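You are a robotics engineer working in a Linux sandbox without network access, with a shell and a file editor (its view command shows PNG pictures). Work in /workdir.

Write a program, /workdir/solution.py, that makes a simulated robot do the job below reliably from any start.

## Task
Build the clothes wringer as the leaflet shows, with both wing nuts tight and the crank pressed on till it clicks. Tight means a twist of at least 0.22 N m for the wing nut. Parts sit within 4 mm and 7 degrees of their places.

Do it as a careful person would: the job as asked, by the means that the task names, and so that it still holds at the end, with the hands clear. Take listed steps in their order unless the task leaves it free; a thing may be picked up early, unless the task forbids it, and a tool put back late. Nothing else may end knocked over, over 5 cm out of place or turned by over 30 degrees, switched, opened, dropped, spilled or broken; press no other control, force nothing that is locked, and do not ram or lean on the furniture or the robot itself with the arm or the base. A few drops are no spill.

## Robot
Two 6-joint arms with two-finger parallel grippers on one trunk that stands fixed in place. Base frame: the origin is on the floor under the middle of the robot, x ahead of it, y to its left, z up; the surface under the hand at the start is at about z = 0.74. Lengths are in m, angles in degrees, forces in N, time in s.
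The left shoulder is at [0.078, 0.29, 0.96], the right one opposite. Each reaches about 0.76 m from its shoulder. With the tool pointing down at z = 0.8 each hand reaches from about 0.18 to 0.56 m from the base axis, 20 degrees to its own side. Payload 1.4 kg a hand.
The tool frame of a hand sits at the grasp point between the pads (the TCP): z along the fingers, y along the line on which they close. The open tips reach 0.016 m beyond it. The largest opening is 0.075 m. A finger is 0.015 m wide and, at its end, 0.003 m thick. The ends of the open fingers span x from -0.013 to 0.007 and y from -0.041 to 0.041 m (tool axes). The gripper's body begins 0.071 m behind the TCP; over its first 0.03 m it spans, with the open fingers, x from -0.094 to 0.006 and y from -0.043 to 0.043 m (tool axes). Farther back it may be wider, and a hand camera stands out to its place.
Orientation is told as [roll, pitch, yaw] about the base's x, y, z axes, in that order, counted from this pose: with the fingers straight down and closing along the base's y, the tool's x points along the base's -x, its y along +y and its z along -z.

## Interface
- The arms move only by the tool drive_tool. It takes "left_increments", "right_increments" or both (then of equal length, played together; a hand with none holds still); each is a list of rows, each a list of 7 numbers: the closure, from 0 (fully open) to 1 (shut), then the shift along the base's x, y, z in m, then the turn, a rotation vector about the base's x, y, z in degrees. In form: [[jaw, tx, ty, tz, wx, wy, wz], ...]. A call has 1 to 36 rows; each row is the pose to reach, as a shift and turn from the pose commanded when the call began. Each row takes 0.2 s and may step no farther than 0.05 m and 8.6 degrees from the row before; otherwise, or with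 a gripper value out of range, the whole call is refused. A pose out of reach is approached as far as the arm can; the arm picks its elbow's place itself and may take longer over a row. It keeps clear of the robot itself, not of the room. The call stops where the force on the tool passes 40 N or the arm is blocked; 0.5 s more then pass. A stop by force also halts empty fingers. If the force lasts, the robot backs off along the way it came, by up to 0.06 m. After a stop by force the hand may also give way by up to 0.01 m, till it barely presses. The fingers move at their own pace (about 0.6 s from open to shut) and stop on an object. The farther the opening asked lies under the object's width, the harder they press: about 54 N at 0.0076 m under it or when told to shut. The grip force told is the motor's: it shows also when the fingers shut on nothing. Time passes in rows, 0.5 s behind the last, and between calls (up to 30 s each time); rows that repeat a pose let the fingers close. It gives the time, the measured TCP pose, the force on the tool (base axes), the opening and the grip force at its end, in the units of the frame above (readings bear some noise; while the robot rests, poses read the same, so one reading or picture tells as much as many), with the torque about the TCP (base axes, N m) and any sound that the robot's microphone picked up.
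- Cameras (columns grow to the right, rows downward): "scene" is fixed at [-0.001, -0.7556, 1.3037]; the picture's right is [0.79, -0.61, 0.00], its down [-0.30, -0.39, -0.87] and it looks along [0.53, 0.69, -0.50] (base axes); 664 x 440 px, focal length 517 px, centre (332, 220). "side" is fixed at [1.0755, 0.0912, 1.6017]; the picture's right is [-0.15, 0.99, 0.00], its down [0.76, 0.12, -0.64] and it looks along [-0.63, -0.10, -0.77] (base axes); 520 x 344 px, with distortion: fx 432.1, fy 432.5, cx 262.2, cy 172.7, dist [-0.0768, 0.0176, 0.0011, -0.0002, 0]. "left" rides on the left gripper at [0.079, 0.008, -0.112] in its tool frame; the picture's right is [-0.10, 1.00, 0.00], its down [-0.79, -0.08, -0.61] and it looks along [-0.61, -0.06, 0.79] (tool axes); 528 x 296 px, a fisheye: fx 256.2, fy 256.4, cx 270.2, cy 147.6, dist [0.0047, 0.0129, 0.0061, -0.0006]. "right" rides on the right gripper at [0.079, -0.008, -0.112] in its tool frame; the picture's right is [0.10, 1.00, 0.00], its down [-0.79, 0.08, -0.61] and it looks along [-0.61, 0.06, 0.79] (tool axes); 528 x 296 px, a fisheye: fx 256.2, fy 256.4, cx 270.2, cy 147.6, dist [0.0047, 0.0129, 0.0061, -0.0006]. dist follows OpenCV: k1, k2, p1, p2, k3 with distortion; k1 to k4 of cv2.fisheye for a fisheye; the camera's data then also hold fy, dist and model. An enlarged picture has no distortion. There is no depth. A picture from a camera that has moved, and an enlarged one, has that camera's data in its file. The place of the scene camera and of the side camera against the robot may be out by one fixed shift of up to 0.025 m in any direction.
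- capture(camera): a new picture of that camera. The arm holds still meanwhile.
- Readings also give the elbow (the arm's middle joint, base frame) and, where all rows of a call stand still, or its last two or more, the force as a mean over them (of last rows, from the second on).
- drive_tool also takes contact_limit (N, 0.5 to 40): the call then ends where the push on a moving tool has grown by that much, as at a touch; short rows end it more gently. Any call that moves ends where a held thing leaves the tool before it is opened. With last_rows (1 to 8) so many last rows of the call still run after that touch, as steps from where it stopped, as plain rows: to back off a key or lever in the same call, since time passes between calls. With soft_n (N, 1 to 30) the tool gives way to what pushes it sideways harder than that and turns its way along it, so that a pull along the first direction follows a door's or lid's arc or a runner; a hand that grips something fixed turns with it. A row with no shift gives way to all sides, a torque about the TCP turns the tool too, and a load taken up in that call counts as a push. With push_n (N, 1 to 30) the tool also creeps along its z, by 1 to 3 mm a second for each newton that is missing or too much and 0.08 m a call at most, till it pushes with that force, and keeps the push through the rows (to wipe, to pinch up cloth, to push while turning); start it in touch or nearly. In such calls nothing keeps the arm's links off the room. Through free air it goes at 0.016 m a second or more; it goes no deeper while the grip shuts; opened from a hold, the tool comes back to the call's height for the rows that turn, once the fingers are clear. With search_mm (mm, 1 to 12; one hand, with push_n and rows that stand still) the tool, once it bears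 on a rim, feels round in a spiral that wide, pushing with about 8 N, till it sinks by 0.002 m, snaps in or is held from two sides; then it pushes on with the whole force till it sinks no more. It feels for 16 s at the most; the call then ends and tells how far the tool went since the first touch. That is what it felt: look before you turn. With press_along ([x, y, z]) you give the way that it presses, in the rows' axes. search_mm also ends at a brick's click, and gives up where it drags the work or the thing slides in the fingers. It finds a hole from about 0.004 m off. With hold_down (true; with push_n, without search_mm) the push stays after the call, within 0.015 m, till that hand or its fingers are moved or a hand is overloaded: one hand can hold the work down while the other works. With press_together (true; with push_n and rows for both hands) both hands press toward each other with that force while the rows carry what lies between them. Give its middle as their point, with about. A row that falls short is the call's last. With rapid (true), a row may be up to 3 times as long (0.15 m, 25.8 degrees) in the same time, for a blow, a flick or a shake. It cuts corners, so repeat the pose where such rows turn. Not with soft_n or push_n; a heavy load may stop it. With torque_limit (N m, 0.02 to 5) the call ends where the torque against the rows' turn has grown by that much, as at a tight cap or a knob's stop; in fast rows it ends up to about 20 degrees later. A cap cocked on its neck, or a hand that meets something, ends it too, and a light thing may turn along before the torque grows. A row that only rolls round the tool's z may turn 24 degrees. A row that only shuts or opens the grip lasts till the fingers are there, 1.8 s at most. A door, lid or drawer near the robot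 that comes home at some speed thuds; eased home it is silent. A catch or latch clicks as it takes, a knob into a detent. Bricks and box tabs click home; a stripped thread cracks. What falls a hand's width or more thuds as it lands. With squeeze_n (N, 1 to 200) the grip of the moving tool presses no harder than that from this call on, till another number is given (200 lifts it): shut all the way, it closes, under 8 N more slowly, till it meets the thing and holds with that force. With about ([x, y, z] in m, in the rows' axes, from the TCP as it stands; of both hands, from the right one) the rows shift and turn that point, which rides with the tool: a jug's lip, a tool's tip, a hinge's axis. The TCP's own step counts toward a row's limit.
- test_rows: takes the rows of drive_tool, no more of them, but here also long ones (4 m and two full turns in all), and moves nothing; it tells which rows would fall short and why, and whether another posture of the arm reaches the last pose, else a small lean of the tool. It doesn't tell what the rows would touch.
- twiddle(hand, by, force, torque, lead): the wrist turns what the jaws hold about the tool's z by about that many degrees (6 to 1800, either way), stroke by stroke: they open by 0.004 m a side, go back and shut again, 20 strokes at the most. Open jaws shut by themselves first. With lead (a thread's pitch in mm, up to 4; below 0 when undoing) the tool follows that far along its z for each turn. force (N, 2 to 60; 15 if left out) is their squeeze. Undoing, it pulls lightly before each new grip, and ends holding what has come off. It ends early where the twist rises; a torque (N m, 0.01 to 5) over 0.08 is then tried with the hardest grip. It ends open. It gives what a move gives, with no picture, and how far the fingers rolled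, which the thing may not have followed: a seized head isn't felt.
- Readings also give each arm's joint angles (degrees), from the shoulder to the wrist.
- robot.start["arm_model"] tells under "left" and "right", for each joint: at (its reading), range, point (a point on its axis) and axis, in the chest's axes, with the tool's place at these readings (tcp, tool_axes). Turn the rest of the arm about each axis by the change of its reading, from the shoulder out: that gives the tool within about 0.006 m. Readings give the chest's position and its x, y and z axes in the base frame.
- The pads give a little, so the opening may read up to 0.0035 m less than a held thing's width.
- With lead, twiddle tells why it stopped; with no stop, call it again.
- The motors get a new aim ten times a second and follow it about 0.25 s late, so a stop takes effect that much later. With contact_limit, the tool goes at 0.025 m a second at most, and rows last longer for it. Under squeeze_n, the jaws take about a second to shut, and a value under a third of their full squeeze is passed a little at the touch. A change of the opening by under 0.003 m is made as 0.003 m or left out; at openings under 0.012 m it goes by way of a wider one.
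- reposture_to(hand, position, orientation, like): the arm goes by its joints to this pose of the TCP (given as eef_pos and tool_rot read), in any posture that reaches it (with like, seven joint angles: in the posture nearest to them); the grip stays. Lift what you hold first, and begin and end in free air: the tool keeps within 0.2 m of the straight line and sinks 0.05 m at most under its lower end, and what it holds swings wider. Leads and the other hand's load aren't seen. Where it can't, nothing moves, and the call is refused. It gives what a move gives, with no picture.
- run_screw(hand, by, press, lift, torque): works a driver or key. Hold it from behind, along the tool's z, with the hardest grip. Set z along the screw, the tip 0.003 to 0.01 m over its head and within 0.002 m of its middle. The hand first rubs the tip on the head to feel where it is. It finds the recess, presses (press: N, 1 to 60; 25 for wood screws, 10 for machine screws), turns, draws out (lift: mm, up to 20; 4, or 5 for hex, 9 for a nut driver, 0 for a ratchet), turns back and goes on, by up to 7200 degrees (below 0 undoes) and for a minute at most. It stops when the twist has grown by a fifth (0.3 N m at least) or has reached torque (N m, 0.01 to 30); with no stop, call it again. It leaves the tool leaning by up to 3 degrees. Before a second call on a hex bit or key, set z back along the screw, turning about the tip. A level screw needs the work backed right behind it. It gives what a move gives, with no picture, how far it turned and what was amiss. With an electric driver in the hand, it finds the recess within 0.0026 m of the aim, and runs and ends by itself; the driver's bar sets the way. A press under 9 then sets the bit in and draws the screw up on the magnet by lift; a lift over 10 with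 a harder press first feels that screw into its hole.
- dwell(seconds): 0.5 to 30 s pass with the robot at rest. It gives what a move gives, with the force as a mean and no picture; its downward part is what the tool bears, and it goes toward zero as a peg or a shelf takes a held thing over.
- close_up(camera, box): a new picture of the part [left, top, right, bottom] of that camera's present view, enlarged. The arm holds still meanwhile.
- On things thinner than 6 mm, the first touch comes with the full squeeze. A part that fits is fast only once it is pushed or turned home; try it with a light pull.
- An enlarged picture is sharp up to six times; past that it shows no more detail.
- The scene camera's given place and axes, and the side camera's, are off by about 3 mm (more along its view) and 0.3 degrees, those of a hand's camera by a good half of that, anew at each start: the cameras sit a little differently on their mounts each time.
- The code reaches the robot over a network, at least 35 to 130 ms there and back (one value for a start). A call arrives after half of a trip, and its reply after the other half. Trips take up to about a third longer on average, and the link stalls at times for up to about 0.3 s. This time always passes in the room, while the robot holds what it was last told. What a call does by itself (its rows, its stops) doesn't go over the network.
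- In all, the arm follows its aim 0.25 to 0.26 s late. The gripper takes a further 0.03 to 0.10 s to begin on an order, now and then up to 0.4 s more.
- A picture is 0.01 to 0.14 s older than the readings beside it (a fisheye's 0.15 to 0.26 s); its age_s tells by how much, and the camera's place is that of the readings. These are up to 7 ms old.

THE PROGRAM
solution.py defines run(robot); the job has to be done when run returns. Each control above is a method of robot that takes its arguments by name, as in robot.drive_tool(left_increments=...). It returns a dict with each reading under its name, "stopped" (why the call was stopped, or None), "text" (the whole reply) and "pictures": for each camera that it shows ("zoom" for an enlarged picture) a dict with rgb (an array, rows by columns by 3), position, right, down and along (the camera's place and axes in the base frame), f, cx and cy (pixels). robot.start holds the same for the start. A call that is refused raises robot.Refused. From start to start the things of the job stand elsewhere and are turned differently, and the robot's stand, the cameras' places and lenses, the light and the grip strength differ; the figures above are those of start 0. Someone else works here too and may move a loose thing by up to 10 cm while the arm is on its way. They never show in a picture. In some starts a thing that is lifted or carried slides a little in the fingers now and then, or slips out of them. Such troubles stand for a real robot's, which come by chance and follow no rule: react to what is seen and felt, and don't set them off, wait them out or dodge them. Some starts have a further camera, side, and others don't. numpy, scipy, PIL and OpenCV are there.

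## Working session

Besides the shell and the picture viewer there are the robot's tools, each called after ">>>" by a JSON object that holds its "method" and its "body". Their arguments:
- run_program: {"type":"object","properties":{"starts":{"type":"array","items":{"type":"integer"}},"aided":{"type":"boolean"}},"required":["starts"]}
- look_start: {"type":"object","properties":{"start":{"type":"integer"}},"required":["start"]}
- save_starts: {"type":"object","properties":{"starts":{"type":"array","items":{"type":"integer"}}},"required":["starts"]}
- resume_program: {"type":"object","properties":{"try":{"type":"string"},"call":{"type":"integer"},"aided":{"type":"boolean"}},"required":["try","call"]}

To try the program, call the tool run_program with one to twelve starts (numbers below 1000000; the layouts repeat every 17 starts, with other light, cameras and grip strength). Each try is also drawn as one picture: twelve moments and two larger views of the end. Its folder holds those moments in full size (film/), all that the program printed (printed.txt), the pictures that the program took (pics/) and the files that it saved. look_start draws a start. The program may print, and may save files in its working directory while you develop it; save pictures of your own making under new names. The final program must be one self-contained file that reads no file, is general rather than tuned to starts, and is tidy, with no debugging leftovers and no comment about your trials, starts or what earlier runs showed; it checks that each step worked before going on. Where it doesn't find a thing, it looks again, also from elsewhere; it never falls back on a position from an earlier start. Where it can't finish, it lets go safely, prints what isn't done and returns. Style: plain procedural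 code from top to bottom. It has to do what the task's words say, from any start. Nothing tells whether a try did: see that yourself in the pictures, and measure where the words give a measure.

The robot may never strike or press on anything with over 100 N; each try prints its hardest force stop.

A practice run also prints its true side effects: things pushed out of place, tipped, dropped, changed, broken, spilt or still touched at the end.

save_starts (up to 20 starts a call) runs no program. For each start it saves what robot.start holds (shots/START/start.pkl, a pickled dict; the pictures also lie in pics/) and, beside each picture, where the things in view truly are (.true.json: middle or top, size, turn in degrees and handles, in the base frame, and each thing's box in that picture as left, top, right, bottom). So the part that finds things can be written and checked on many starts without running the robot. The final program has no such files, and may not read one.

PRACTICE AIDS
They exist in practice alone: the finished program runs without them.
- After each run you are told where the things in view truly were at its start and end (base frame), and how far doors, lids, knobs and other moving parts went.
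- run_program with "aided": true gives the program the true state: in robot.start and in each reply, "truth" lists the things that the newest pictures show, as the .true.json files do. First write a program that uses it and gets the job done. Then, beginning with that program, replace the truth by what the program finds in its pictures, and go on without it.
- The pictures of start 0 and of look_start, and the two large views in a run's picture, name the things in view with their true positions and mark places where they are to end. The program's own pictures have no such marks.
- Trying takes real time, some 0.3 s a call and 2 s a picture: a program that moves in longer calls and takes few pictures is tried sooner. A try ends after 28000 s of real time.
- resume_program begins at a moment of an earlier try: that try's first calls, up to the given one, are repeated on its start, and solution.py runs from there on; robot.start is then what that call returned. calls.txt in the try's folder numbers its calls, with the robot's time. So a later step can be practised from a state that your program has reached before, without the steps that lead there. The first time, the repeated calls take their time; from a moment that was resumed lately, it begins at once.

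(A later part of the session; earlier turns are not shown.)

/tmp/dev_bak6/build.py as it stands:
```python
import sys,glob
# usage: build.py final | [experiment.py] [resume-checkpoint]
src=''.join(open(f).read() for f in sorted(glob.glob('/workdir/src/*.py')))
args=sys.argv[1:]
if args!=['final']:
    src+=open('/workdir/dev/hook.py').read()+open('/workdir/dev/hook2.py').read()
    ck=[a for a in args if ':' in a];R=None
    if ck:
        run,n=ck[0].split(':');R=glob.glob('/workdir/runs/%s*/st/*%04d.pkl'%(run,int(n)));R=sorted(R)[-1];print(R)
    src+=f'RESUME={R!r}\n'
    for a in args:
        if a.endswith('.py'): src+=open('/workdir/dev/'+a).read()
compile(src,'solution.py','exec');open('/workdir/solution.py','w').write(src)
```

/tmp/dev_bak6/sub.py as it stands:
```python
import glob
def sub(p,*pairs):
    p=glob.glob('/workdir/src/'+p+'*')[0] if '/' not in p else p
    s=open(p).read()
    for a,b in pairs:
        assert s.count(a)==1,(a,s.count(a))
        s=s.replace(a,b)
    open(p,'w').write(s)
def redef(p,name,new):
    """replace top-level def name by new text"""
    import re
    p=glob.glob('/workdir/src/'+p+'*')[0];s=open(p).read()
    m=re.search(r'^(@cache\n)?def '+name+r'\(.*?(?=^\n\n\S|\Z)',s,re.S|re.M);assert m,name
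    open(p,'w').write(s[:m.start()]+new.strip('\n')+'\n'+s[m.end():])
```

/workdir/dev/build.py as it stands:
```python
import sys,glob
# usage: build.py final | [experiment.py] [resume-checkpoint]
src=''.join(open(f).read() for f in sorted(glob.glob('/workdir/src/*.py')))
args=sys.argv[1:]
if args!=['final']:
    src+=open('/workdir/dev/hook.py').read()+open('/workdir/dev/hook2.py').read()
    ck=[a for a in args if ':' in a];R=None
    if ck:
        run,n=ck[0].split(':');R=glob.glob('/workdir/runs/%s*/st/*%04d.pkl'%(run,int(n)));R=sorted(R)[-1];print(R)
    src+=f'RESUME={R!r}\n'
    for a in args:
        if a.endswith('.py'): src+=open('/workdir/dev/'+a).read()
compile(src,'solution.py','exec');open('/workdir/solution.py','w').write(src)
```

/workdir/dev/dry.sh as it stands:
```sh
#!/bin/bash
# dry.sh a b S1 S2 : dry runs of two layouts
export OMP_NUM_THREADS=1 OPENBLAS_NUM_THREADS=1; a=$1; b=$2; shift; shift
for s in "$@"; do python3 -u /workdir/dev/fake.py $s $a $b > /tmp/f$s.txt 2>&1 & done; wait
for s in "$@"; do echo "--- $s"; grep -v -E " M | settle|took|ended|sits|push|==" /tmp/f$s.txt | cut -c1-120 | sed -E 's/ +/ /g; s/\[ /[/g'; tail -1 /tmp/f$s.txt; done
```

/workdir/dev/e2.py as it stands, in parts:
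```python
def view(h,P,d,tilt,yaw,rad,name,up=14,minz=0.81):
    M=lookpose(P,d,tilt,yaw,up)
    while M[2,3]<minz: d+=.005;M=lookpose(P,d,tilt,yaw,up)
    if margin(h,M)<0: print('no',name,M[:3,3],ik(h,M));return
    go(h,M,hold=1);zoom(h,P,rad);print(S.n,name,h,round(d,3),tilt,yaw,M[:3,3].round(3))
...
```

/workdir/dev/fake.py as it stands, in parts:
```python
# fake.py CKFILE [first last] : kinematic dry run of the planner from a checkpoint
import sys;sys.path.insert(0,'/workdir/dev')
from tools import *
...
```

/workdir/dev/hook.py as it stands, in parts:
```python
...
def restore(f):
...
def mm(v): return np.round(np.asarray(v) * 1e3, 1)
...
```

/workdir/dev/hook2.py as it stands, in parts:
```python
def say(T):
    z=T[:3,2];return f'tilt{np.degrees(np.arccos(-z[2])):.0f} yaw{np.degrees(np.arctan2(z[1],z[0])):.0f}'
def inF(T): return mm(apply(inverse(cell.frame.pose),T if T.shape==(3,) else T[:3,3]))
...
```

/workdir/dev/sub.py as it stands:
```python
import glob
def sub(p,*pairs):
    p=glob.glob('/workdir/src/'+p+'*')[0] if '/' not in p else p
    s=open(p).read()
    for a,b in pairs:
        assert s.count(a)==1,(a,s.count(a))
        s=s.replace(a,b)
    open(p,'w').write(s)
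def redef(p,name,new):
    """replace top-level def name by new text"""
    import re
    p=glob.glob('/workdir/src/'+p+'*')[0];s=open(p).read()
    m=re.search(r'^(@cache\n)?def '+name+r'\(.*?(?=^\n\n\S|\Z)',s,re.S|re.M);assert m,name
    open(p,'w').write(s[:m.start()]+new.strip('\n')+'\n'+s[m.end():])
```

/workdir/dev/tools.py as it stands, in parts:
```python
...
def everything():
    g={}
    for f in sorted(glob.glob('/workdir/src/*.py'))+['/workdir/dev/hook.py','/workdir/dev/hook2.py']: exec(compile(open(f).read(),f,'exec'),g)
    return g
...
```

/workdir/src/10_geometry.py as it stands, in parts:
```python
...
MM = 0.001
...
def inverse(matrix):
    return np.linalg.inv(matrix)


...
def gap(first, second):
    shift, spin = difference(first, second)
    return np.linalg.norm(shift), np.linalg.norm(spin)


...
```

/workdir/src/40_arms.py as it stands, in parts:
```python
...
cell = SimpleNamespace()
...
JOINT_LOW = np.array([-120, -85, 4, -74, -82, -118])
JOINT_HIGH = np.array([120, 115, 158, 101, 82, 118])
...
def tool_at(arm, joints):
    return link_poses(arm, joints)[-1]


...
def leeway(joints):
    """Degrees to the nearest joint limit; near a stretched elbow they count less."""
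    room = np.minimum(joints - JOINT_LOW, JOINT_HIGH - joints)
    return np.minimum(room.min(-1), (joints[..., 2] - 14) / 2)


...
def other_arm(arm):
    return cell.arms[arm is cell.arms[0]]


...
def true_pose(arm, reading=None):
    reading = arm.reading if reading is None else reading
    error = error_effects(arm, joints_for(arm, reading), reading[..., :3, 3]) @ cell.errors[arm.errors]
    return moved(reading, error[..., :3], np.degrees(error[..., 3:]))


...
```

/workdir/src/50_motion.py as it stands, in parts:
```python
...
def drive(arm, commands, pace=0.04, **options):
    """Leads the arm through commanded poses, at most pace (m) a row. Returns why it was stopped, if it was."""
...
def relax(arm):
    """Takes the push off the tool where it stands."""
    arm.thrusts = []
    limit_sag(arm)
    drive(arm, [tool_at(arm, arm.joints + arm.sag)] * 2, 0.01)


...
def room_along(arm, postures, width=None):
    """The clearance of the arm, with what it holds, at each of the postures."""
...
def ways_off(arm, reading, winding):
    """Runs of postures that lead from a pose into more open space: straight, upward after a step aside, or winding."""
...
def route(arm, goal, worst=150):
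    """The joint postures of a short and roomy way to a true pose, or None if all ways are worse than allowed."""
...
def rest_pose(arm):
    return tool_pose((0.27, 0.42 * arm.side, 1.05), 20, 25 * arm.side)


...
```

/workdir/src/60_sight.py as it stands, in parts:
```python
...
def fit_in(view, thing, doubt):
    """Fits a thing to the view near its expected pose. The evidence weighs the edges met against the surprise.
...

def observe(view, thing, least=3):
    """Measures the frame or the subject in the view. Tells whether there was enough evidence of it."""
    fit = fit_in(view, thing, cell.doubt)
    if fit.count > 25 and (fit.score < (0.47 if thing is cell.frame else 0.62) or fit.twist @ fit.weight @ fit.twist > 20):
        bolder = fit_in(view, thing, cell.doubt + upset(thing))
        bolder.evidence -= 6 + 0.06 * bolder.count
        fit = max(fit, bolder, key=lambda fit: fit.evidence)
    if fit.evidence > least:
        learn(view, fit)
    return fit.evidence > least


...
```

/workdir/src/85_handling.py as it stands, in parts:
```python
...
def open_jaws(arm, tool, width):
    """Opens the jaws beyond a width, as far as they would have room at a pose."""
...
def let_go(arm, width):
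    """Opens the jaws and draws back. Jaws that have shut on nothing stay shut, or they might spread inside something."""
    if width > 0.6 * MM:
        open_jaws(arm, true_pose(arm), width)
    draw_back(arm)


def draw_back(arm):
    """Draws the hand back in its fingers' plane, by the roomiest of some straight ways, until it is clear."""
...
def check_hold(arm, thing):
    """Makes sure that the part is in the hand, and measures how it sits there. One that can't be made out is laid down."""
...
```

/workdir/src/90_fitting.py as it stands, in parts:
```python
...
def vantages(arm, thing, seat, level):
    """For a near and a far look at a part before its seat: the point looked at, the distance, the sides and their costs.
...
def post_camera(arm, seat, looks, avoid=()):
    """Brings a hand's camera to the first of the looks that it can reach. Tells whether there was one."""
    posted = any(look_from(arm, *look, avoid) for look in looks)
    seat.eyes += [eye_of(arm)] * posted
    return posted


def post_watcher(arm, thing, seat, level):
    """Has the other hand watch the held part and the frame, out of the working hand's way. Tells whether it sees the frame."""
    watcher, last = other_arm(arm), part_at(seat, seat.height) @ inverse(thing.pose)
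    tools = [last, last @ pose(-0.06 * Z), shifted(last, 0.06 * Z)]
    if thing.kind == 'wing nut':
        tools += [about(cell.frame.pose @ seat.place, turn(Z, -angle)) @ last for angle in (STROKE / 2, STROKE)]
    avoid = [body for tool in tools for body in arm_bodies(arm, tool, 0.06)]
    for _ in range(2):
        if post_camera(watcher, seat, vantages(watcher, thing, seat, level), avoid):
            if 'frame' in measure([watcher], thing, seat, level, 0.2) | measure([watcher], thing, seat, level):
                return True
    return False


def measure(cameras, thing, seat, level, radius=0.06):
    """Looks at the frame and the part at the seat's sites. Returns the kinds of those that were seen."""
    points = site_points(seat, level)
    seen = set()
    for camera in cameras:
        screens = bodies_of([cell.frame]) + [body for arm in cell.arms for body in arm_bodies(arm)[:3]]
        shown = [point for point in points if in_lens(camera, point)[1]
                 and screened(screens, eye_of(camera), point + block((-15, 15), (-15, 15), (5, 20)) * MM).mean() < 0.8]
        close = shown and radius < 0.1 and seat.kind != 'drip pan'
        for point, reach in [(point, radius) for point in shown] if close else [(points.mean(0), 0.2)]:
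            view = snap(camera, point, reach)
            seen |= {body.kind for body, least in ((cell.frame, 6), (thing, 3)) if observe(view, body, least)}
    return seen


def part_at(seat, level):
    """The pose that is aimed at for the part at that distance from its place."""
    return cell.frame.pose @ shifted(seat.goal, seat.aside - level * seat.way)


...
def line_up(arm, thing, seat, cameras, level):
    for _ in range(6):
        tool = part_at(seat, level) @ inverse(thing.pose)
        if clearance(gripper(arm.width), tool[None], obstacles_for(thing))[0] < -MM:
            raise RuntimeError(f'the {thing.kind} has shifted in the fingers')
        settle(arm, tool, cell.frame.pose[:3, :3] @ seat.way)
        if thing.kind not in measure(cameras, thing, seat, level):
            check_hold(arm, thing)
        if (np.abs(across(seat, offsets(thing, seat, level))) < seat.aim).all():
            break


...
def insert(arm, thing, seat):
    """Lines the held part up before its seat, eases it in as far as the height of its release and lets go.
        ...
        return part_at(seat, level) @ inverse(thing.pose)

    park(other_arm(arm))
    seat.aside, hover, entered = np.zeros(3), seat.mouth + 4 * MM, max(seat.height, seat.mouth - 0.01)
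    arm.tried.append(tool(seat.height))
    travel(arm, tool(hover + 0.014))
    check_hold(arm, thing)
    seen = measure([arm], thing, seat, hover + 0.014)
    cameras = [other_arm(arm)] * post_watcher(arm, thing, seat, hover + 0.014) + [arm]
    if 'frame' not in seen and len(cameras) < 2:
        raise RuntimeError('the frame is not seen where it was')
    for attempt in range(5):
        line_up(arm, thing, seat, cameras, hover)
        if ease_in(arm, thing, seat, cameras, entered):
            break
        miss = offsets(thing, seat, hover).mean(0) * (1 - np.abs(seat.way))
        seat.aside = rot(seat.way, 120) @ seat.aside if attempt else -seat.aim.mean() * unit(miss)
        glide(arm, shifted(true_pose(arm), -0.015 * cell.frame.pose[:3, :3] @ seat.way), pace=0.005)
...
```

```bash
cd /workdir && cp -r src dev/src_pre047 && python3 - <<'E'
import sys; sys.path.insert(0,'/workdir/dev')
from sub import *
sub('60',('''def observe(view, thing, least=3):
    """Measures the frame or the subject in the view. Tells whether there was enough evidence of it."""
    fit = fit_in(view, thing, cell.doubt)
    if fit.count > 25 and (''','''def observe(view, thing, least=3, bold=True):
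    """Measures the frame or the subject in the view, if bold also where it may have slid. Tells whether it was seen."""
    fit = fit_in(view, thing, cell.doubt)
    if bold and fit.count > 25 and ('''))
sub('90',('''            seen |= {body.kind for body, least in ((cell.frame, 6), (thing, 3)) if observe(view, body, least)}
''','''            framed = observe(view, cell.frame, 6)
            seen |= {'frame'} if framed else set()
            seen |= {thing.kind} if observe(view, thing, bold=framed or thing.holder is not other_arm(camera)) else set()
'''),
('''    """Has the other hand watch the held part and the frame, out of the working hand's way. Tells whether it sees the frame."""
    watcher, last = other_arm(arm), part_at(seat, seat.height) @ inverse(thing.pose)
''','''    """Has the other hand watch the held part and the frame, out of the working hand's way. Tells whether it sees the frame."""
    watcher, last, seen = other_arm(arm), part_at(seat, seat.height) @ inverse(thing.pose), set()
'''),
('''    for _ in range(2):
        if post_camera(watcher, seat, vantages(watcher, thing, seat, level), avoid):
            if 'frame' in measure([watcher], thing, seat, level, 0.2) | measure([watcher], thing, seat, level):
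                return True
    return False
''','''    for _ in range(3):
        if len(seen) < 2 and post_camera(watcher, seat, vantages(watcher, thing, seat, level), avoid):
            seen = measure([watcher], thing, seat, level, 0.2) | measure([watcher], thing, seat, level)
    return 'frame' in seen
'''),
('''    for _ in range(6):
        tool = part_at(seat, level) @ inverse(thing.pose)''','''    for attempt in range(6):
        tool = part_at(seat, level) @ inverse(thing.pose)'''),
('''        if thing.kind not in measure(cameras, thing, seat, level):
            check_hold(arm, thing)
        if (np''','''        if attempt > 1 and gap(true_pose(arm), tool)[0] > 7 * MM:
            raise RuntimeError(f'something holds the {thing.kind} back')
        if thing.kind not in measure(cameras, thing, seat, level):
            check_hold(arm, thing)
        if (np'''),
('''    cameras = [other_arm(arm)] * post_watcher(arm, thing, seat, hover + 0.014) + [arm]
''','''    cameras = [arm] + [other_arm(arm)] * post_watcher(arm, thing, seat, hover + 0.014)
'''))
sub('50',('''    drive(arm, [tool_at(arm, arm.joints + arm.sag)] * 2, 0.01)
''','''    drive(arm, [tool_at(arm, (arm.joints + arm.sag).clip(JOINT_LOW, JOINT_HIGH))] * 2, 0.01)
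'''))
E
cat dev/fake.py; cat src/70_survey.py
```

```text
# fake.py CKFILE [first last] : kinematic dry run of the planner from a checkpoint
import sys;sys.path.insert(0,'/workdir/dev')
from tools import *
g=everything();globals().update(g)
def f_drive(arm,commands,pace=.04,**o):
    motor=arm.joints;n=0
    for a,b in zip([arm.command]+list(commands),commands):
        l,an=gap(a,b);n+=int(max(l/pace,an/min(7.5,400*pace)))+1
    for j in joints_for(arm,np.array(commands))-arm.sag: motor=motor.clip(j-LAG,j+LAG)
    follow_play(arm,commands);arm.command=commands[-1]
    if leeway(motor)<-1: log('  !! leeway',motor)
    arm.joints=motor;arm.reading=tool_at(arm,motor);arm.width=arm.opening if arm.opening>0 else FK.width
    DEV.calls+=1;DEV.t+=.2*n+.7
FK=SimpleNamespace(width=0)
g['drive']=f_drive
def f_snap(arm,*a): DEV.calls+=1;DEV.t+=.5;return SimpleNamespace(arm=arm)
g['find_spin']=g['find_side']=lambda *a:None;g['snap']=f_snap;g['observe']=lambda *a,**k:True;g['checkpoint']=lambda t:log('==',t,f'cpu {time.process_time():.0f}')
g['more_hooks']()
_t=g['take']
def f_take(arm,thing,grip,*a,**k): FK.width=grip.widths[0];return _t(arm,thing,grip,*a,**k)
g['take']=f_take
FR=SimpleNamespace(Refused=ZeroDivisionError)
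def f_tighten(seat): seat.done=True
g['tighten']=lambda s:None;g['sits']=lambda *a:True;g['slide_on']=lambda *a:True;g['push']=lambda *a:setattr(cell,'sounds','snap'*(a[0].side<0));g['regain_frame']=lambda:None;g['start_thread']=lambda *a:True
_r=restore
def restore(f):
    d=_r(f);cell.robot=FR;return d
if __name__=='__main__':
    f=sys.argv[1];f=f if '/' in f else f'/workdir/ck/{f}.pkl'
    restore(f);cell.seats=leaflet_seats()
    a,b=(map(int,sys.argv[2:4]) if len(sys.argv)>3 else (0,17))
    for k,seat in enumerate(cell.seats[:b]):
        if k<a:
            th=[t for t in held_by(None) if t.kind==seat.kind][0];th.holder,th.pose,seat.part=cell.frame,seat.place,th;seat.done=True
        else:
            try: g['fill'](seat)
            except Exception: traceback.print_exc(limit=-3,file=sys.stdout);dump(dict(cell=vars(cell)),'/tmp/fail.pkl');break


def frame_in(view, yaws):
    """The best pose and score of the frame in a view of the whole table."""
    places = candidates(view, 'frame', turned([UPRIGHT], *yaws), cell.table, (0.25, -0.36), (0.85, 0.36))
    fits = [refine([view], [(FRAME, place)], apply(place, FRAME.centre), spread_of(0.015, (0.3, 0.3, 4)), (6, 4, 3))
            for place in places]
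    return max(((fit.motion @ place, fit.score) for fit, place in zip(fits, places)), key=lambda entry: entry[1])


def in_frame(*point):
    return apply(cell.frame.pose, point)


def sight_frame(arm, bearing, leans=(50, 60, 40)):
    """Measures the frame, and with it the arm, from a good way off."""
    middle = in_frame(0, 0.04 * arm.side, 0.09)
    bearings = 180 - arm.side * (bearing + np.array([0, -15, 15, -30]))
    return look_from(arm, middle, 0.36, directions(leans, bearings)) and observe(snap(arm, middle, 0.17), cell.frame, 25)


def find_frame():
    """Finds the frame roughly with a fixed camera, then exactly with both hands' cameras."""
    cell.frame = make_thing('frame', np.eye(4))
    cameras = [name for name in ('scene', 'side') if name in cell.robot.start['pictures']]
    for camera, yaws in [('scene', (-18, 19, 6))] + [(name, (-90, 90, 6)) for name in cameras]:
        height, width = cell.robot.start['pictures'][camera]['rgb'].shape[:2]
        view = make_view(cell.robot.close_up(camera=camera, box=[0, 0, width, height])['pictures']['zoom'])
        place, score = frame_in(view, yaws)
        if score > 0.5:
            put_frame(place, 0.025)
            cell.things = [cell.frame]
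        for arm in cell.arms:
            park(arm)
        if score > 0.5 and all([calibrate(arm) for arm in cell.arms]):
            cell.fixtures.append((LEAFLET, cell.frame.pose))
            return
    raise RuntimeError('the frame was not found')


def regain_frame():
    """Measures the frame from afar, and finds it anew if it has been moved."""
    for arm in sorted(cell.arms, key=lambda arm: len(held_by(arm))):
        for bearing in (30, 0):
            if look_from(arm, in_frame(0, 0, 0.09), 0.42, directions((45, 55, 35), 180 - arm.side * (bearing + np.array([0, -15, 15])))):
                view = snap(arm, in_frame(0, 0, 0.09), 0.24)
                if observe(view, cell.frame, 7):
                    return
                place, score = frame_in(view, (yaw_of(cell.frame.pose) - 24, yaw_of(cell.frame.pose) + 25, 6))
                believed = cell.frame.pose
                put_frame(place, 6 * MM)
                if observe(view, cell.frame, 8):
                    return
                cell.frame.pose = believed
        park(arm)
    raise RuntimeError('the frame was not found again')


def put_frame(place, doubt):
    cell.frame.pose = pose((*place[:2, 3], cell.table), rot(Z, yaw_of(place)))
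    set_doubt(FRAME_ERRORS, spread_of((doubt, doubt, doubt / 8), (0.05, 0.05, 1)))


def yaw_of(place):
    return np.degrees(np.arctan2(place[1, 0], place[0, 0]))


def calibrate(arm):
    set_jaws(arm, OPENING)
    find_fingers(arm)
    seen = sum(sight_frame(arm, bearing) for bearing in (50, 5))
    park(arm)
    return seen > 0


def views_of(arm, point, distance, radius, leans, bearing):
    """A list with one view of a point from above, or an empty one if the camera can't get there."""
    if not look_from(arm, point, distance, directions(leans, 180 - arm.side * (bearing + np.array([0, -20, 20, -45, 45, 80])))):
        return []
    view = snap(arm, point, radius)
    observe(view, cell.frame, 8)
    return [view]


def survey():
    """Finds the loose parts, which are laid out beside the frame and before it."""
    beside, before = [], []
    for arm in cell.arms:
        beside.append(views_of(arm, in_frame(-0.08, 0.31 * arm.side, 0.02), 0.47, 0.25, (35, 45, 25), 10)
                      + views_of(arm, in_frame(-0.17, 0.29 * arm.side, 0.02), 0.34, 0.17, (20, 30, 10), -10))
        before += views_of(arm, in_frame(-0.17, 0.12 * arm.side, 0.02), 0.3, 0.115, (20, 30, 10), 30)
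        before += views_of(arm, in_frame(-0.17, 0, 0.02), 0.3, 0.115, (30, 20, 40), 50)
        park(arm)
    for view in sum(beside, before):
        update_view(view)
    find_large_parts([(in_frame(-0.165, 0, 0), before)], ['parts board'], 0.06)
    for board in cell.things[1:]:
        board.pose = resting(board.kind, rot(Z, yaw_of(board.pose)), middle_of(board), cell.table)
    find_large_parts([(in_frame(-0.07, 0.32 * arm.side, 0), views) for arm, views in zip(cell.arms, beside)], LARGE_PARTS, 0.17)
    find_small_parts(before, SMALL_PARTS)
    for kind in SMALL_PARTS + LARGE_PARTS:
        search(kind)


def forget_gone(views):
    """Forgets the loose parts that the views should show but don't."""
    for thing in held_by(None):
        if thing.kind in SMALL_PARTS + LARGE_PARTS:
            others = bodies_of(other for other in cell.things if other is not thing)
            middle = apply(thing.pose, thing.model.centre)
            showing = [view for view in views if in_picture(view, project(view, middle), 60)
                       and view.f * thing.model.size / np.linalg.norm(middle - view.pose[:3, 3]) > 28
                       and not screened(others + view.screens, view.pose[:3, 3], middle[None])[0]]
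            if len(showing) > 1 and not any(weigh([view], thing.kind, thing.pose, others, False).sightings for view in showing):
                forget(thing)


def forget(thing):
    cell.last_seen[thing.kind] = middle_of(thing)
    cell.things = [other for other in cell.things if other is not thing]
    cell.subject = None


def search(kind):
    """Looks for a lacking kind of part over all the table in reach, from where it was last seen outward."""
    distance, radius, step = (0.3, 0.125, 0.15) if kind in SMALL_PARTS else (0.42, 0.23, 0.27)
    near = np.r_[cell.last_seen.get(kind, in_frame(-0.17, 0, 0))[:2], cell.table + 0.02]
    spots = block(np.arange(0.19 + step / 2, 0.72, step), np.arange(-0.54, 0.6, step), near[2:])
    for spot in [near, *spots[np.argsort(np.linalg.norm(spots - near, axis=1))]]:
        if not lacking(kind):
            break
        arm = min(cell.arms, key=lambda arm: np.linalg.norm(arm.foot - spot) + len(held_by(arm)))
        park(other_arm(arm))
        views = views_of(arm, spot, distance, radius, (20, 30, 10, 45), -10) + views_of(arm, spot, distance, radius, (35, 45, 25), 50)
        forget_gone(views)
        if kind in SMALL_PARTS:
            for toppled in (False, True):
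                find_small_parts(views, SMALL_PARTS, toppled)
        else:
            find_large_parts([(spot, views)], LARGE_PARTS, 0.17, True)
```

```bash
cd /workdir && time dev/dry.sh 0 17 2 9 2>&1 | tail -130
```

```text
[62 97s] INSERT r bottom bearing [0. -126. 70.] h37 tilt40 yaw-1
[66 109s] post l True [-248.3 11. 263.4]
[81 130s] TAKE l grey roller [-61.7 218. 28.9] w44 tilt10 yaw-1 [0. -20. 4.]
[91 144s] INSERT l grey roller [0. 0. 89.2] h1 tilt75 yaw9
[95 156s] post r True [-151.4 -274.9 281.7]
[118 183s] TAKE l tall bearing [-133.9 -148.1 29.2] w27 tilt60 yaw-1 [-4. 0. 37.]
[128 198s] INSERT l tall bearing [0. 126. 90.] h1 tilt60 yaw-1
[132 209s] post r True [59.7 -80.5 248.6]
[148 232s] TAKE r tall bearing [-115. 114.3 28.4] w27 tilt60 yaw94 [-4. 0. 42.]
[158 246s] INSERT r tall bearing [0. -126. 90.] h1 tilt60 yaw-1
[162 256s] post l True [-146.4 116.7 263.3]
[178 279s] TAKE l cream roller [-59.7 298. 28.7] w44 tilt18 yaw55 [-1. 0. 3.9]
[188 292s] INSERT l cream roller [0. 0. 134.2] h1 tilt46 yaw-15
[192 303s] post r True [-217.3 -226.3 281.8]
[210 326s] TAKE l pinned bearing [-225.4 -89.6 24. ] w27 tilt50 yaw-109 [-11. 0. 16.]
[220 339s] INSERT l pinned bearing [0. 126. 135.] h18 tilt50 yaw-1
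[224 352s] post r True [-243.1 -20.9 263.2]
[237 369s] TAKE r pinned bearing [-133.6 -90.3 21.8] w27 tilt50 yaw-0 [11. 0. 16.]
[247 382s] INSERT r pinned bearing [0. -126. 135.] h18 tilt50 yaw-1
[251 390s] post l True [-248.3 11. 263.4]
[264 408s] TAKE l spring [-223.2 -29.3 23.2] w17 tilt39 yaw-75 [0.9 0.3 31.7]
[274 421s] INSERT l spring [0. 126. 153.] h2 tilt40 yaw-1
[278 432s] post r True [-196.5 -78.6 245.2]
[290 448s] TAKE r spring [-181.5 -34.8 20.8] w17 tilt36 yaw34 [0.3 -0.9 31.7]
[300 459s] INSERT r spring [0. -126. 153.] h2 tilt40 yaw-1
[304 468s] post l True [-204.2 70.4 245.4]
[316 484s] TAKE r bridge [-61.2 -349.4 22.1] w56 tilt30 yaw-2 [0. -30. 9.]
[326 496s] PASS [296.3 2.1 886.1] [57.99 -15.54 140. ] tilt52 yaw111
[328 501s] TAKE l bridge [-302.2 -51.1 149.8] w12 tilt46 yaw-16 [15. 40. 6.]
[341 522s] INSERT l bridge [0. 0. 185.] h1 tilt90 yaw9
[345 532s] post r True [6. -313.8 290.5]
[360 551s] TAKE l wing nut [-187. 103.5 13.9] w36 tilt30 yaw-132 [0. 2.6 17.4]
[370 570s] INSERT l wing nut [-20.7 126. 198. ] h4 tilt60 yaw29
[374 582s] post r True [57.9 -146.3 284.1]
[385 595s] TAKE r wing nut [-221. -139.3 14.7] w36 tilt12 yaw96 [0. 4. 16.2]
[395 614s] INSERT r wing nut [20.7 -126. 198. ] h4 tilt80 yaw59
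[399 626s] post l True [-125.7 116.7 284.3]
[410 640s] TAKE l feed board [-60.5 377.3 21.1] w46 tilt50 yaw-1 [0. 0. 7.]
[420 654s] PASS [296.9 -1.8 886.8] [-11.78 43.95 28.43] tilt63 yaw-91
[422 660s] TAKE r feed board [-302.1 -51.2 150. ] w10 tilt69 yaw98 [-13. -131. 5.]
[435 678s] INSERT r feed board [56.5 0. 97. ] h9 tilt90 yaw59
[438 690s] post l True [50.6 314.1 196.5]
[452 708s] TAKE r feed board [-60.8 -433.3 21.2] w46 tilt21 yaw-1 [0. -30. 7.]
[462 723s] PASS [378.2 3.1 886.8] [46.7 -26.96 112.74] tilt48 yaw93
[464 729s] TAKE l feed board [-222.3 -49.5 149.8] w10 tilt46 yaw-46 [-10. 40. 5.]
[477 750s] INSERT l feed board [-56.5 0. 97. ] h1 tilt90 yaw9
[481 763s] post r True [-50.4 -313.5 196.1]
[495 777s] FIND_SHAFT
[500 797s] TAKE r crank [-179.5 -236.7 17.7] w21 tilt8 yaw9 [0. -40. -54.5]
[510 809s] PASS [380. 121.6 863.1] [0. 180. 0.] tilt90 yaw10
[512 816s] TAKE l crank [-224.4 51. 150. ] w21 tilt30 yaw-90 [0. 4. 0.]
[525 838s] PASS [328.3 94.1 871.1] [69.18 119.82 -28.65] tilt52 yaw-99
[527 842s] TAKE r crank [-304.2 49.1 149.5] w21 tilt79 yaw79 [0. -40. -54.5]
[540 862s] INSERT r crank [0. -168. 89.2] h6 tilt67 yaw43
[544 874s] post l True [-204.2 5.4 149.5]
[562 901s] TOUCH l tilt70 yaw-71 [-0. 134.7 50. ]
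[570 917s] TOUCH r tilt90 yaw64 [0.3 -187. 88.5]
[574 922s] == crank cpu 126
--- 9
[0 0s] TAKE r drip pan [-10.4 -238. 29.9] w1 tilt1 yaw-147 [-49.6 0. 13. ]
[10 12s] INSERT r drip pan [0. 0. 12.5] h1 tilt10 yaw1
[14 23s] post l True [-229.4 183.2 183.8]
[25 39s] TAKE l bottom bearing [-229.2 0.8 18.1] w27 tilt40 yaw-155 [11. 0. 18.]
[35 54s] INSERT l bottom bearing [0. 126. 70.] h47 tilt40 yaw1
[39 67s] post r True [-218.8 2.8 347.8]
[53 86s] TAKE l bottom bearing [-99.2 -31.4 15.7] w27 tilt39 yaw-128 [-11. 0. 18.]
[54 87s] !! leeway [-38.43 74.77 10.22 95.52 -37.8 45.15]
[63 101s] SETDOWN [-198.3 -18.2 7.4] tilt30 yaw-90
[69 115s] TAKE r bottom bearing [-198.3 -18.3 17.4] w27 tilt50 yaw90 [-11. 0. 18.]
[79 129s] INSERT r bottom bearing [0. -126. 70.] h27 tilt50 yaw1
[83 143s] post l True [109.7 59.6 249.3]
[98 163s] TAKE l grey roller [-67.5 218.1 33. ] w44 tilt10 yaw-178 [0. -20. -4.]
[108 180s] INSERT l grey roller [0. 0. 89.2] h1 tilt75 yaw-10
[112 191s] post r True [-141.4 -239.1 375.4]
[136 219s] TAKE l tall bearing [-136.9 144.1 29.2] w27 tilt20 yaw4 [11. 0. 42.]
[146 234s] INSERT l tall bearing [0. 126. 90.] h21 tilt20 yaw1
[150 243s] post r True [-162.4 34.6 424.9]
[165 264s] TAKE r tall bearing [-132. -146.6 29.8] w27 tilt11 yaw4 [-11. 0. 42.]
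[175 277s] INSERT r tall bearing [0. -126. 90.] h11 tilt10 yaw1
[179 286s] post l True [-216.4 1.9 348.9]
[194 307s] TAKE l cream roller [-58.5 294.3 28.8] w44 tilt10 yaw2 [0. 0. 4.]
[204 320s] INSERT l cream roller [0. 0. 134.2] h1 tilt31 yaw-19
[208 329s] post r True [-273.3 -154.1 281.8]
[230 353s] TAKE l pinned bearing [-107.1 -87.9 21.5] w27 tilt42 yaw7 [11. 0. 16.]
[240 367s] INSERT l pinned bearing [0. 126. 135.] h18 tilt60 yaw1
[244 379s] post r True [105.2 -61.5 248.5]
[257 396s] TAKE r pinned bearing [-133.5 88.8 23.7] w27 tilt21 yaw4 [11. 0. 14.]
[267 411s] INSERT r pinned bearing [0. -126. 135.] h24 tilt20 yaw1
[271 421s] post l True [-216.4 2.1 347.9]
[283 436s] TAKE l spring [-213.2 -76.8 21.9] w17 tilt14 yaw-87 [-0.8 -0.2 25.7]
[293 450s] INSERT l spring [0. 126. 153.] h2 tilt20 yaw1
[297 462s] post r True [-208.5 72.6 229.9]
[309 478s] TAKE r spring [-252. 52.4 14.8] w17 tilt19 yaw177 [0. 3.4 0.1]
[319 493s] INSERT r spring [0. -126. 153.] h8 tilt70 yaw1
[323 506s] post l True [57.8 81.4 231.1]
[334 523s] TAKE r bridge [-87.9 -339.4 20.3] w56 tilt30 yaw3 [0. 0. 9.]
[344 535s] INSERT r bridge [0. 0. 185.] h1 tilt30 yaw91
[348 545s] post l True [-136.5 242.1 384.6]
[363 561s] TAKE r wing nut [-219.5 -122.5 16. ] w11 tilt0 yaw96 [3.5 10. 5.5]
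[373 577s] SETDOWN [1.4 296. 12.8] tilt60 yaw30
[379 598s] TAKE l wing nut [1.4 296. 17.9] w4 tilt30 yaw-60 [13.5 0. 18. ]
[389 611s] INSERT l wing nut [-20.7 126. 198. ] h4 tilt30 yaw11
[393 620s] post r True [-78.8 -81.3 269.5]
[404 634s] TAKE r wing nut [-202.5 147. 12.3] w11 tilt37 yaw124 [2. 10.6 5.5]
[414 648s] SETDOWN [49.4 -237.7 12.7] tilt67 yaw46
[419 660s] TAKE r wing nut [49.4 -237.7 17.8] w4 tilt30 yaw-0 [13.5 0. 18. ]
[429 673s] INSERT r wing nut [20.7 -126. 198. ] h4 tilt30 yaw61
[433 683s] post l True [-178. 76.8 284.6]
[444 698s] TAKE r feed board [-60.5 -431.5 20. ] w46 tilt51 yaw1 [0. -30. 7.]
[454 710s] PASS [380. -100. 1004.8] [0. 0. 180.] tilt50 yaw90
[456 716s] TAKE l feed board [-67.8 -66.8 269.1] w10 tilt90 yaw-70 [-13. -131. 5.]
[469 736s] INSERT l feed board [56.5 0. 97. ] h9 tilt90 yaw-69
[472 746s] post r True [52.9 -313.7 195.7]
[486 763s] TAKE l feed board [-60.4 372.3 20.5] w46 tilt20 yaw3 [0. -60. 7.]
[496 778s] PASS [298.2 -3.1 1006.3] [-23.51 40.73 56.77] tilt48 yaw-93
[498 782s] TAKE r feed board [-146.6 34.2 269.4] w10 tilt48 yaw33 [10. 0. 5.]
[511 803s] INSERT r feed board [-56.5 0. 97. ] h9 tilt84 yaw-19
[515 812s] post l True [-157.7 179.7 375.7]
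[528 824s] FIND_SHAFT
crank: no clear way for the right arm
[529 827s] RECOVER
[533 832s] FIND_SHAFT
[538 850s] TAKE l crank [-180.3 -235.7 21.1] w6 tilt40 yaw-92 [0. -2.8 -30. ]
[548 865s] PASS [352.8 121.6 1009.8] [-0. -90. -0.] tilt40 yaw0
[550 870s] TAKE r crank [-65.9 133.2 268.9] w21 tilt79 yaw41 [0. -40. -54.5]
[563 890s] INSERT r crank [0. -168. 89.2] h6 tilt42 yaw108
[567 902s] post l True [-175.9 -11.5 234. ]
[585 926s] TOUCH l tilt75 yaw-74 [0. 134.7 50. ]
[593 940s] TOUCH r tilt75 yaw86 [-0.1 -186.8 88.9]
[597 945s] == crank cpu 201
real	3m23.041s
user	5m20.480s
sys	0m6.707s
```

```bash
cd /workdir && ls /tmp/noway*; cat > /tmp/a.py <<'E'
import sys;sys.path.insert(0,'/workdir/dev')
from tools import *
g=everything();globals().update(g)
import glob
d=restore(sorted(glob.glob('/tmp/noway*.pkl'))[-1])
for a in cell.arms:
    print(a.name,a.joints,inF(true_pose(a)),say(true_pose(a)),mm(a.width),'room',mm(room_along(a,[a.joints])),leeway(a.joints))
    for w in (120,300,1500):
        r=route(a,rest_pose(a),w);print(w,None if r is None else (len(r),mm(room_along(a,r).min())))
    for run in ways_off(a,a.reading,True)[1:]:
        print(len(run),mm(room_along(a,run)).tolist()[-6:],mm(tool_at(a,run[-1])[:3,3]-a.reading[:3,3]))
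E
python3 /tmp/a.py
```

```text
/tmp/noway0064.pkl
/tmp/noway0069.pkl
/tmp/noway0075.pkl
/tmp/noway0079.pkl
/tmp/noway0080.pkl
/tmp/noway0085.pkl
/tmp/noway0086.pkl
/tmp/noway0091.pkl
/tmp/noway0111.pkl
/tmp/noway0116.pkl
/tmp/noway0529.pkl
left [34.02 -9.42 83.4  87.54 -2.98  9.14] [-172.2  453.6  309. ] tilt20 yaw24 68.0 room [25.] 13.462726571505911
120 (1, np.float64(25.0))
300 (1, np.float64(25.0))
1500 (1, np.float64(25.0))
4 [25.0, 25.0, 25.0, 25.0] [ 0.  0. 40.]
4 [25.0, 25.0, 25.0, 25.0] [-14.6  -6.7  47.4]
4 [25.0, 25.0, 25.0, 25.0] [ -0.  -49.9  33.9]
8 [25.0, 25.0, 25.0, 25.0, 25.0, 25.0] [   0.  -113.9   33.9]
14 [25.0, 25.0, 25.0, 25.0, 25.0, 25.0] [   0.  -205.3   22.6]
20 [25.0, 25.0, 25.0, 25.0, 25.0, 25.0] [   0.  -296.6   11.3]
right [ 64.28  47.85 100.11 -15.77 -81.08 -52.91] [-76.6   2.  113.6] tilt84 yaw-19 32.0 room [-0.6] 0.9201958521191074
120 None
300 None
1500 None
4 [-4.7, 3.6, 10.8, 17.7] [ 0.  0. 40.]
4 [-1.5, -3.5, -14.7, -21.3] [-47.   16.3   5.2]
4 [7.2, 23.0, 25.0, 25.0] [  0.   0. 100.]
4 [4.1, 0.0, 11.1, 25.0] [-53.5 -45.2  70. ]
4 [21.1, 25.0, 25.0, 25.0] [  0.   0. 180.]
4 [7.9, 25.0, 25.0, 25.0] [-76.4 -64.5 150. ]
4 [14.8, 25.0, 25.0, 25.0] [-76.4 -64.5 250. ]
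4 [-1.8, 5.3, 4.7, 25.0] [ 30.   0. 150.]
4 [-10.3, 9.8, 25.0, 25.0] [-30.   0. 150.]
4 [-17.1, 18.8, 25.0, 25.0] [-37.6  13.  154.2]
4 [8.1, 7.1, 8.1, 7.1] [  9.2 -25.2  -9.2]
8 [8.1, 7.1, 8.1, 7.1, 8.1, 7.1] [  9.2 -25.2  -9.2]
14 [8.1, 7.1, 8.1, 7.1, 8.1, 7.1] [  9.2 -25.2  -9.2]
20 [8.1, 7.1, 8.1, 7.1, 8.1, 7.1] [  9.2 -25.2  -9.2]
```

```bash
cd /workdir && python3 - <<'E'
import sys; sys.path.insert(0,'/workdir/dev')
from sub import *
sub('85',('''        open_jaws(arm, true_pose(arm), width)
    draw_back(arm)
''','''        open_jaws(arm, true_pose(arm), width)
    draw_back(arm)
    if room_along(arm, [arm.joints])[0] < 4 * MM:
        draw_back(arm)
'''))
E
rm -f /tmp/noway*; dev/dry.sh 14 17 9 0 2>&1 | grep -v -E "TAKE|PASS|post" | tail -30; python3 dev/build.py; cp -r src dev/src_048
```

```text
--- 9
[25 38s] INSERT l feed board [56.5 0. 97. ] h9 tilt90 yaw-69
[67 105s] INSERT r feed board [-56.5 0. 97. ] h9 tilt84 yaw-19
[85 127s] FIND_SHAFT
[116 186s] INSERT r crank [0. -168. 89.2] h6 tilt42 yaw108
[138 222s] TOUCH l tilt75 yaw-74 [0. 134.7 50. ]
[146 236s] TOUCH r tilt75 yaw86 [-0.1 -186.8 88.9]
[150 242s] == crank cpu 48
--- 0
[25 37s] INSERT r feed board [56.5 0. 97. ] h9 tilt90 yaw60
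[67 107s] INSERT l feed board [-56.5 0. 97. ] h1 tilt90 yaw10
[82 129s] FIND_SHAFT
[127 212s] INSERT r crank [0. -168. 89.2] h6 tilt67 yaw45
[149 250s] TOUCH l tilt65 yaw-80 [-0. 134.7 50. ]
[157 270s] TOUCH r tilt65 yaw90 [-0.1 -186.5 89.4]
[161 275s] == crank cpu 50
```

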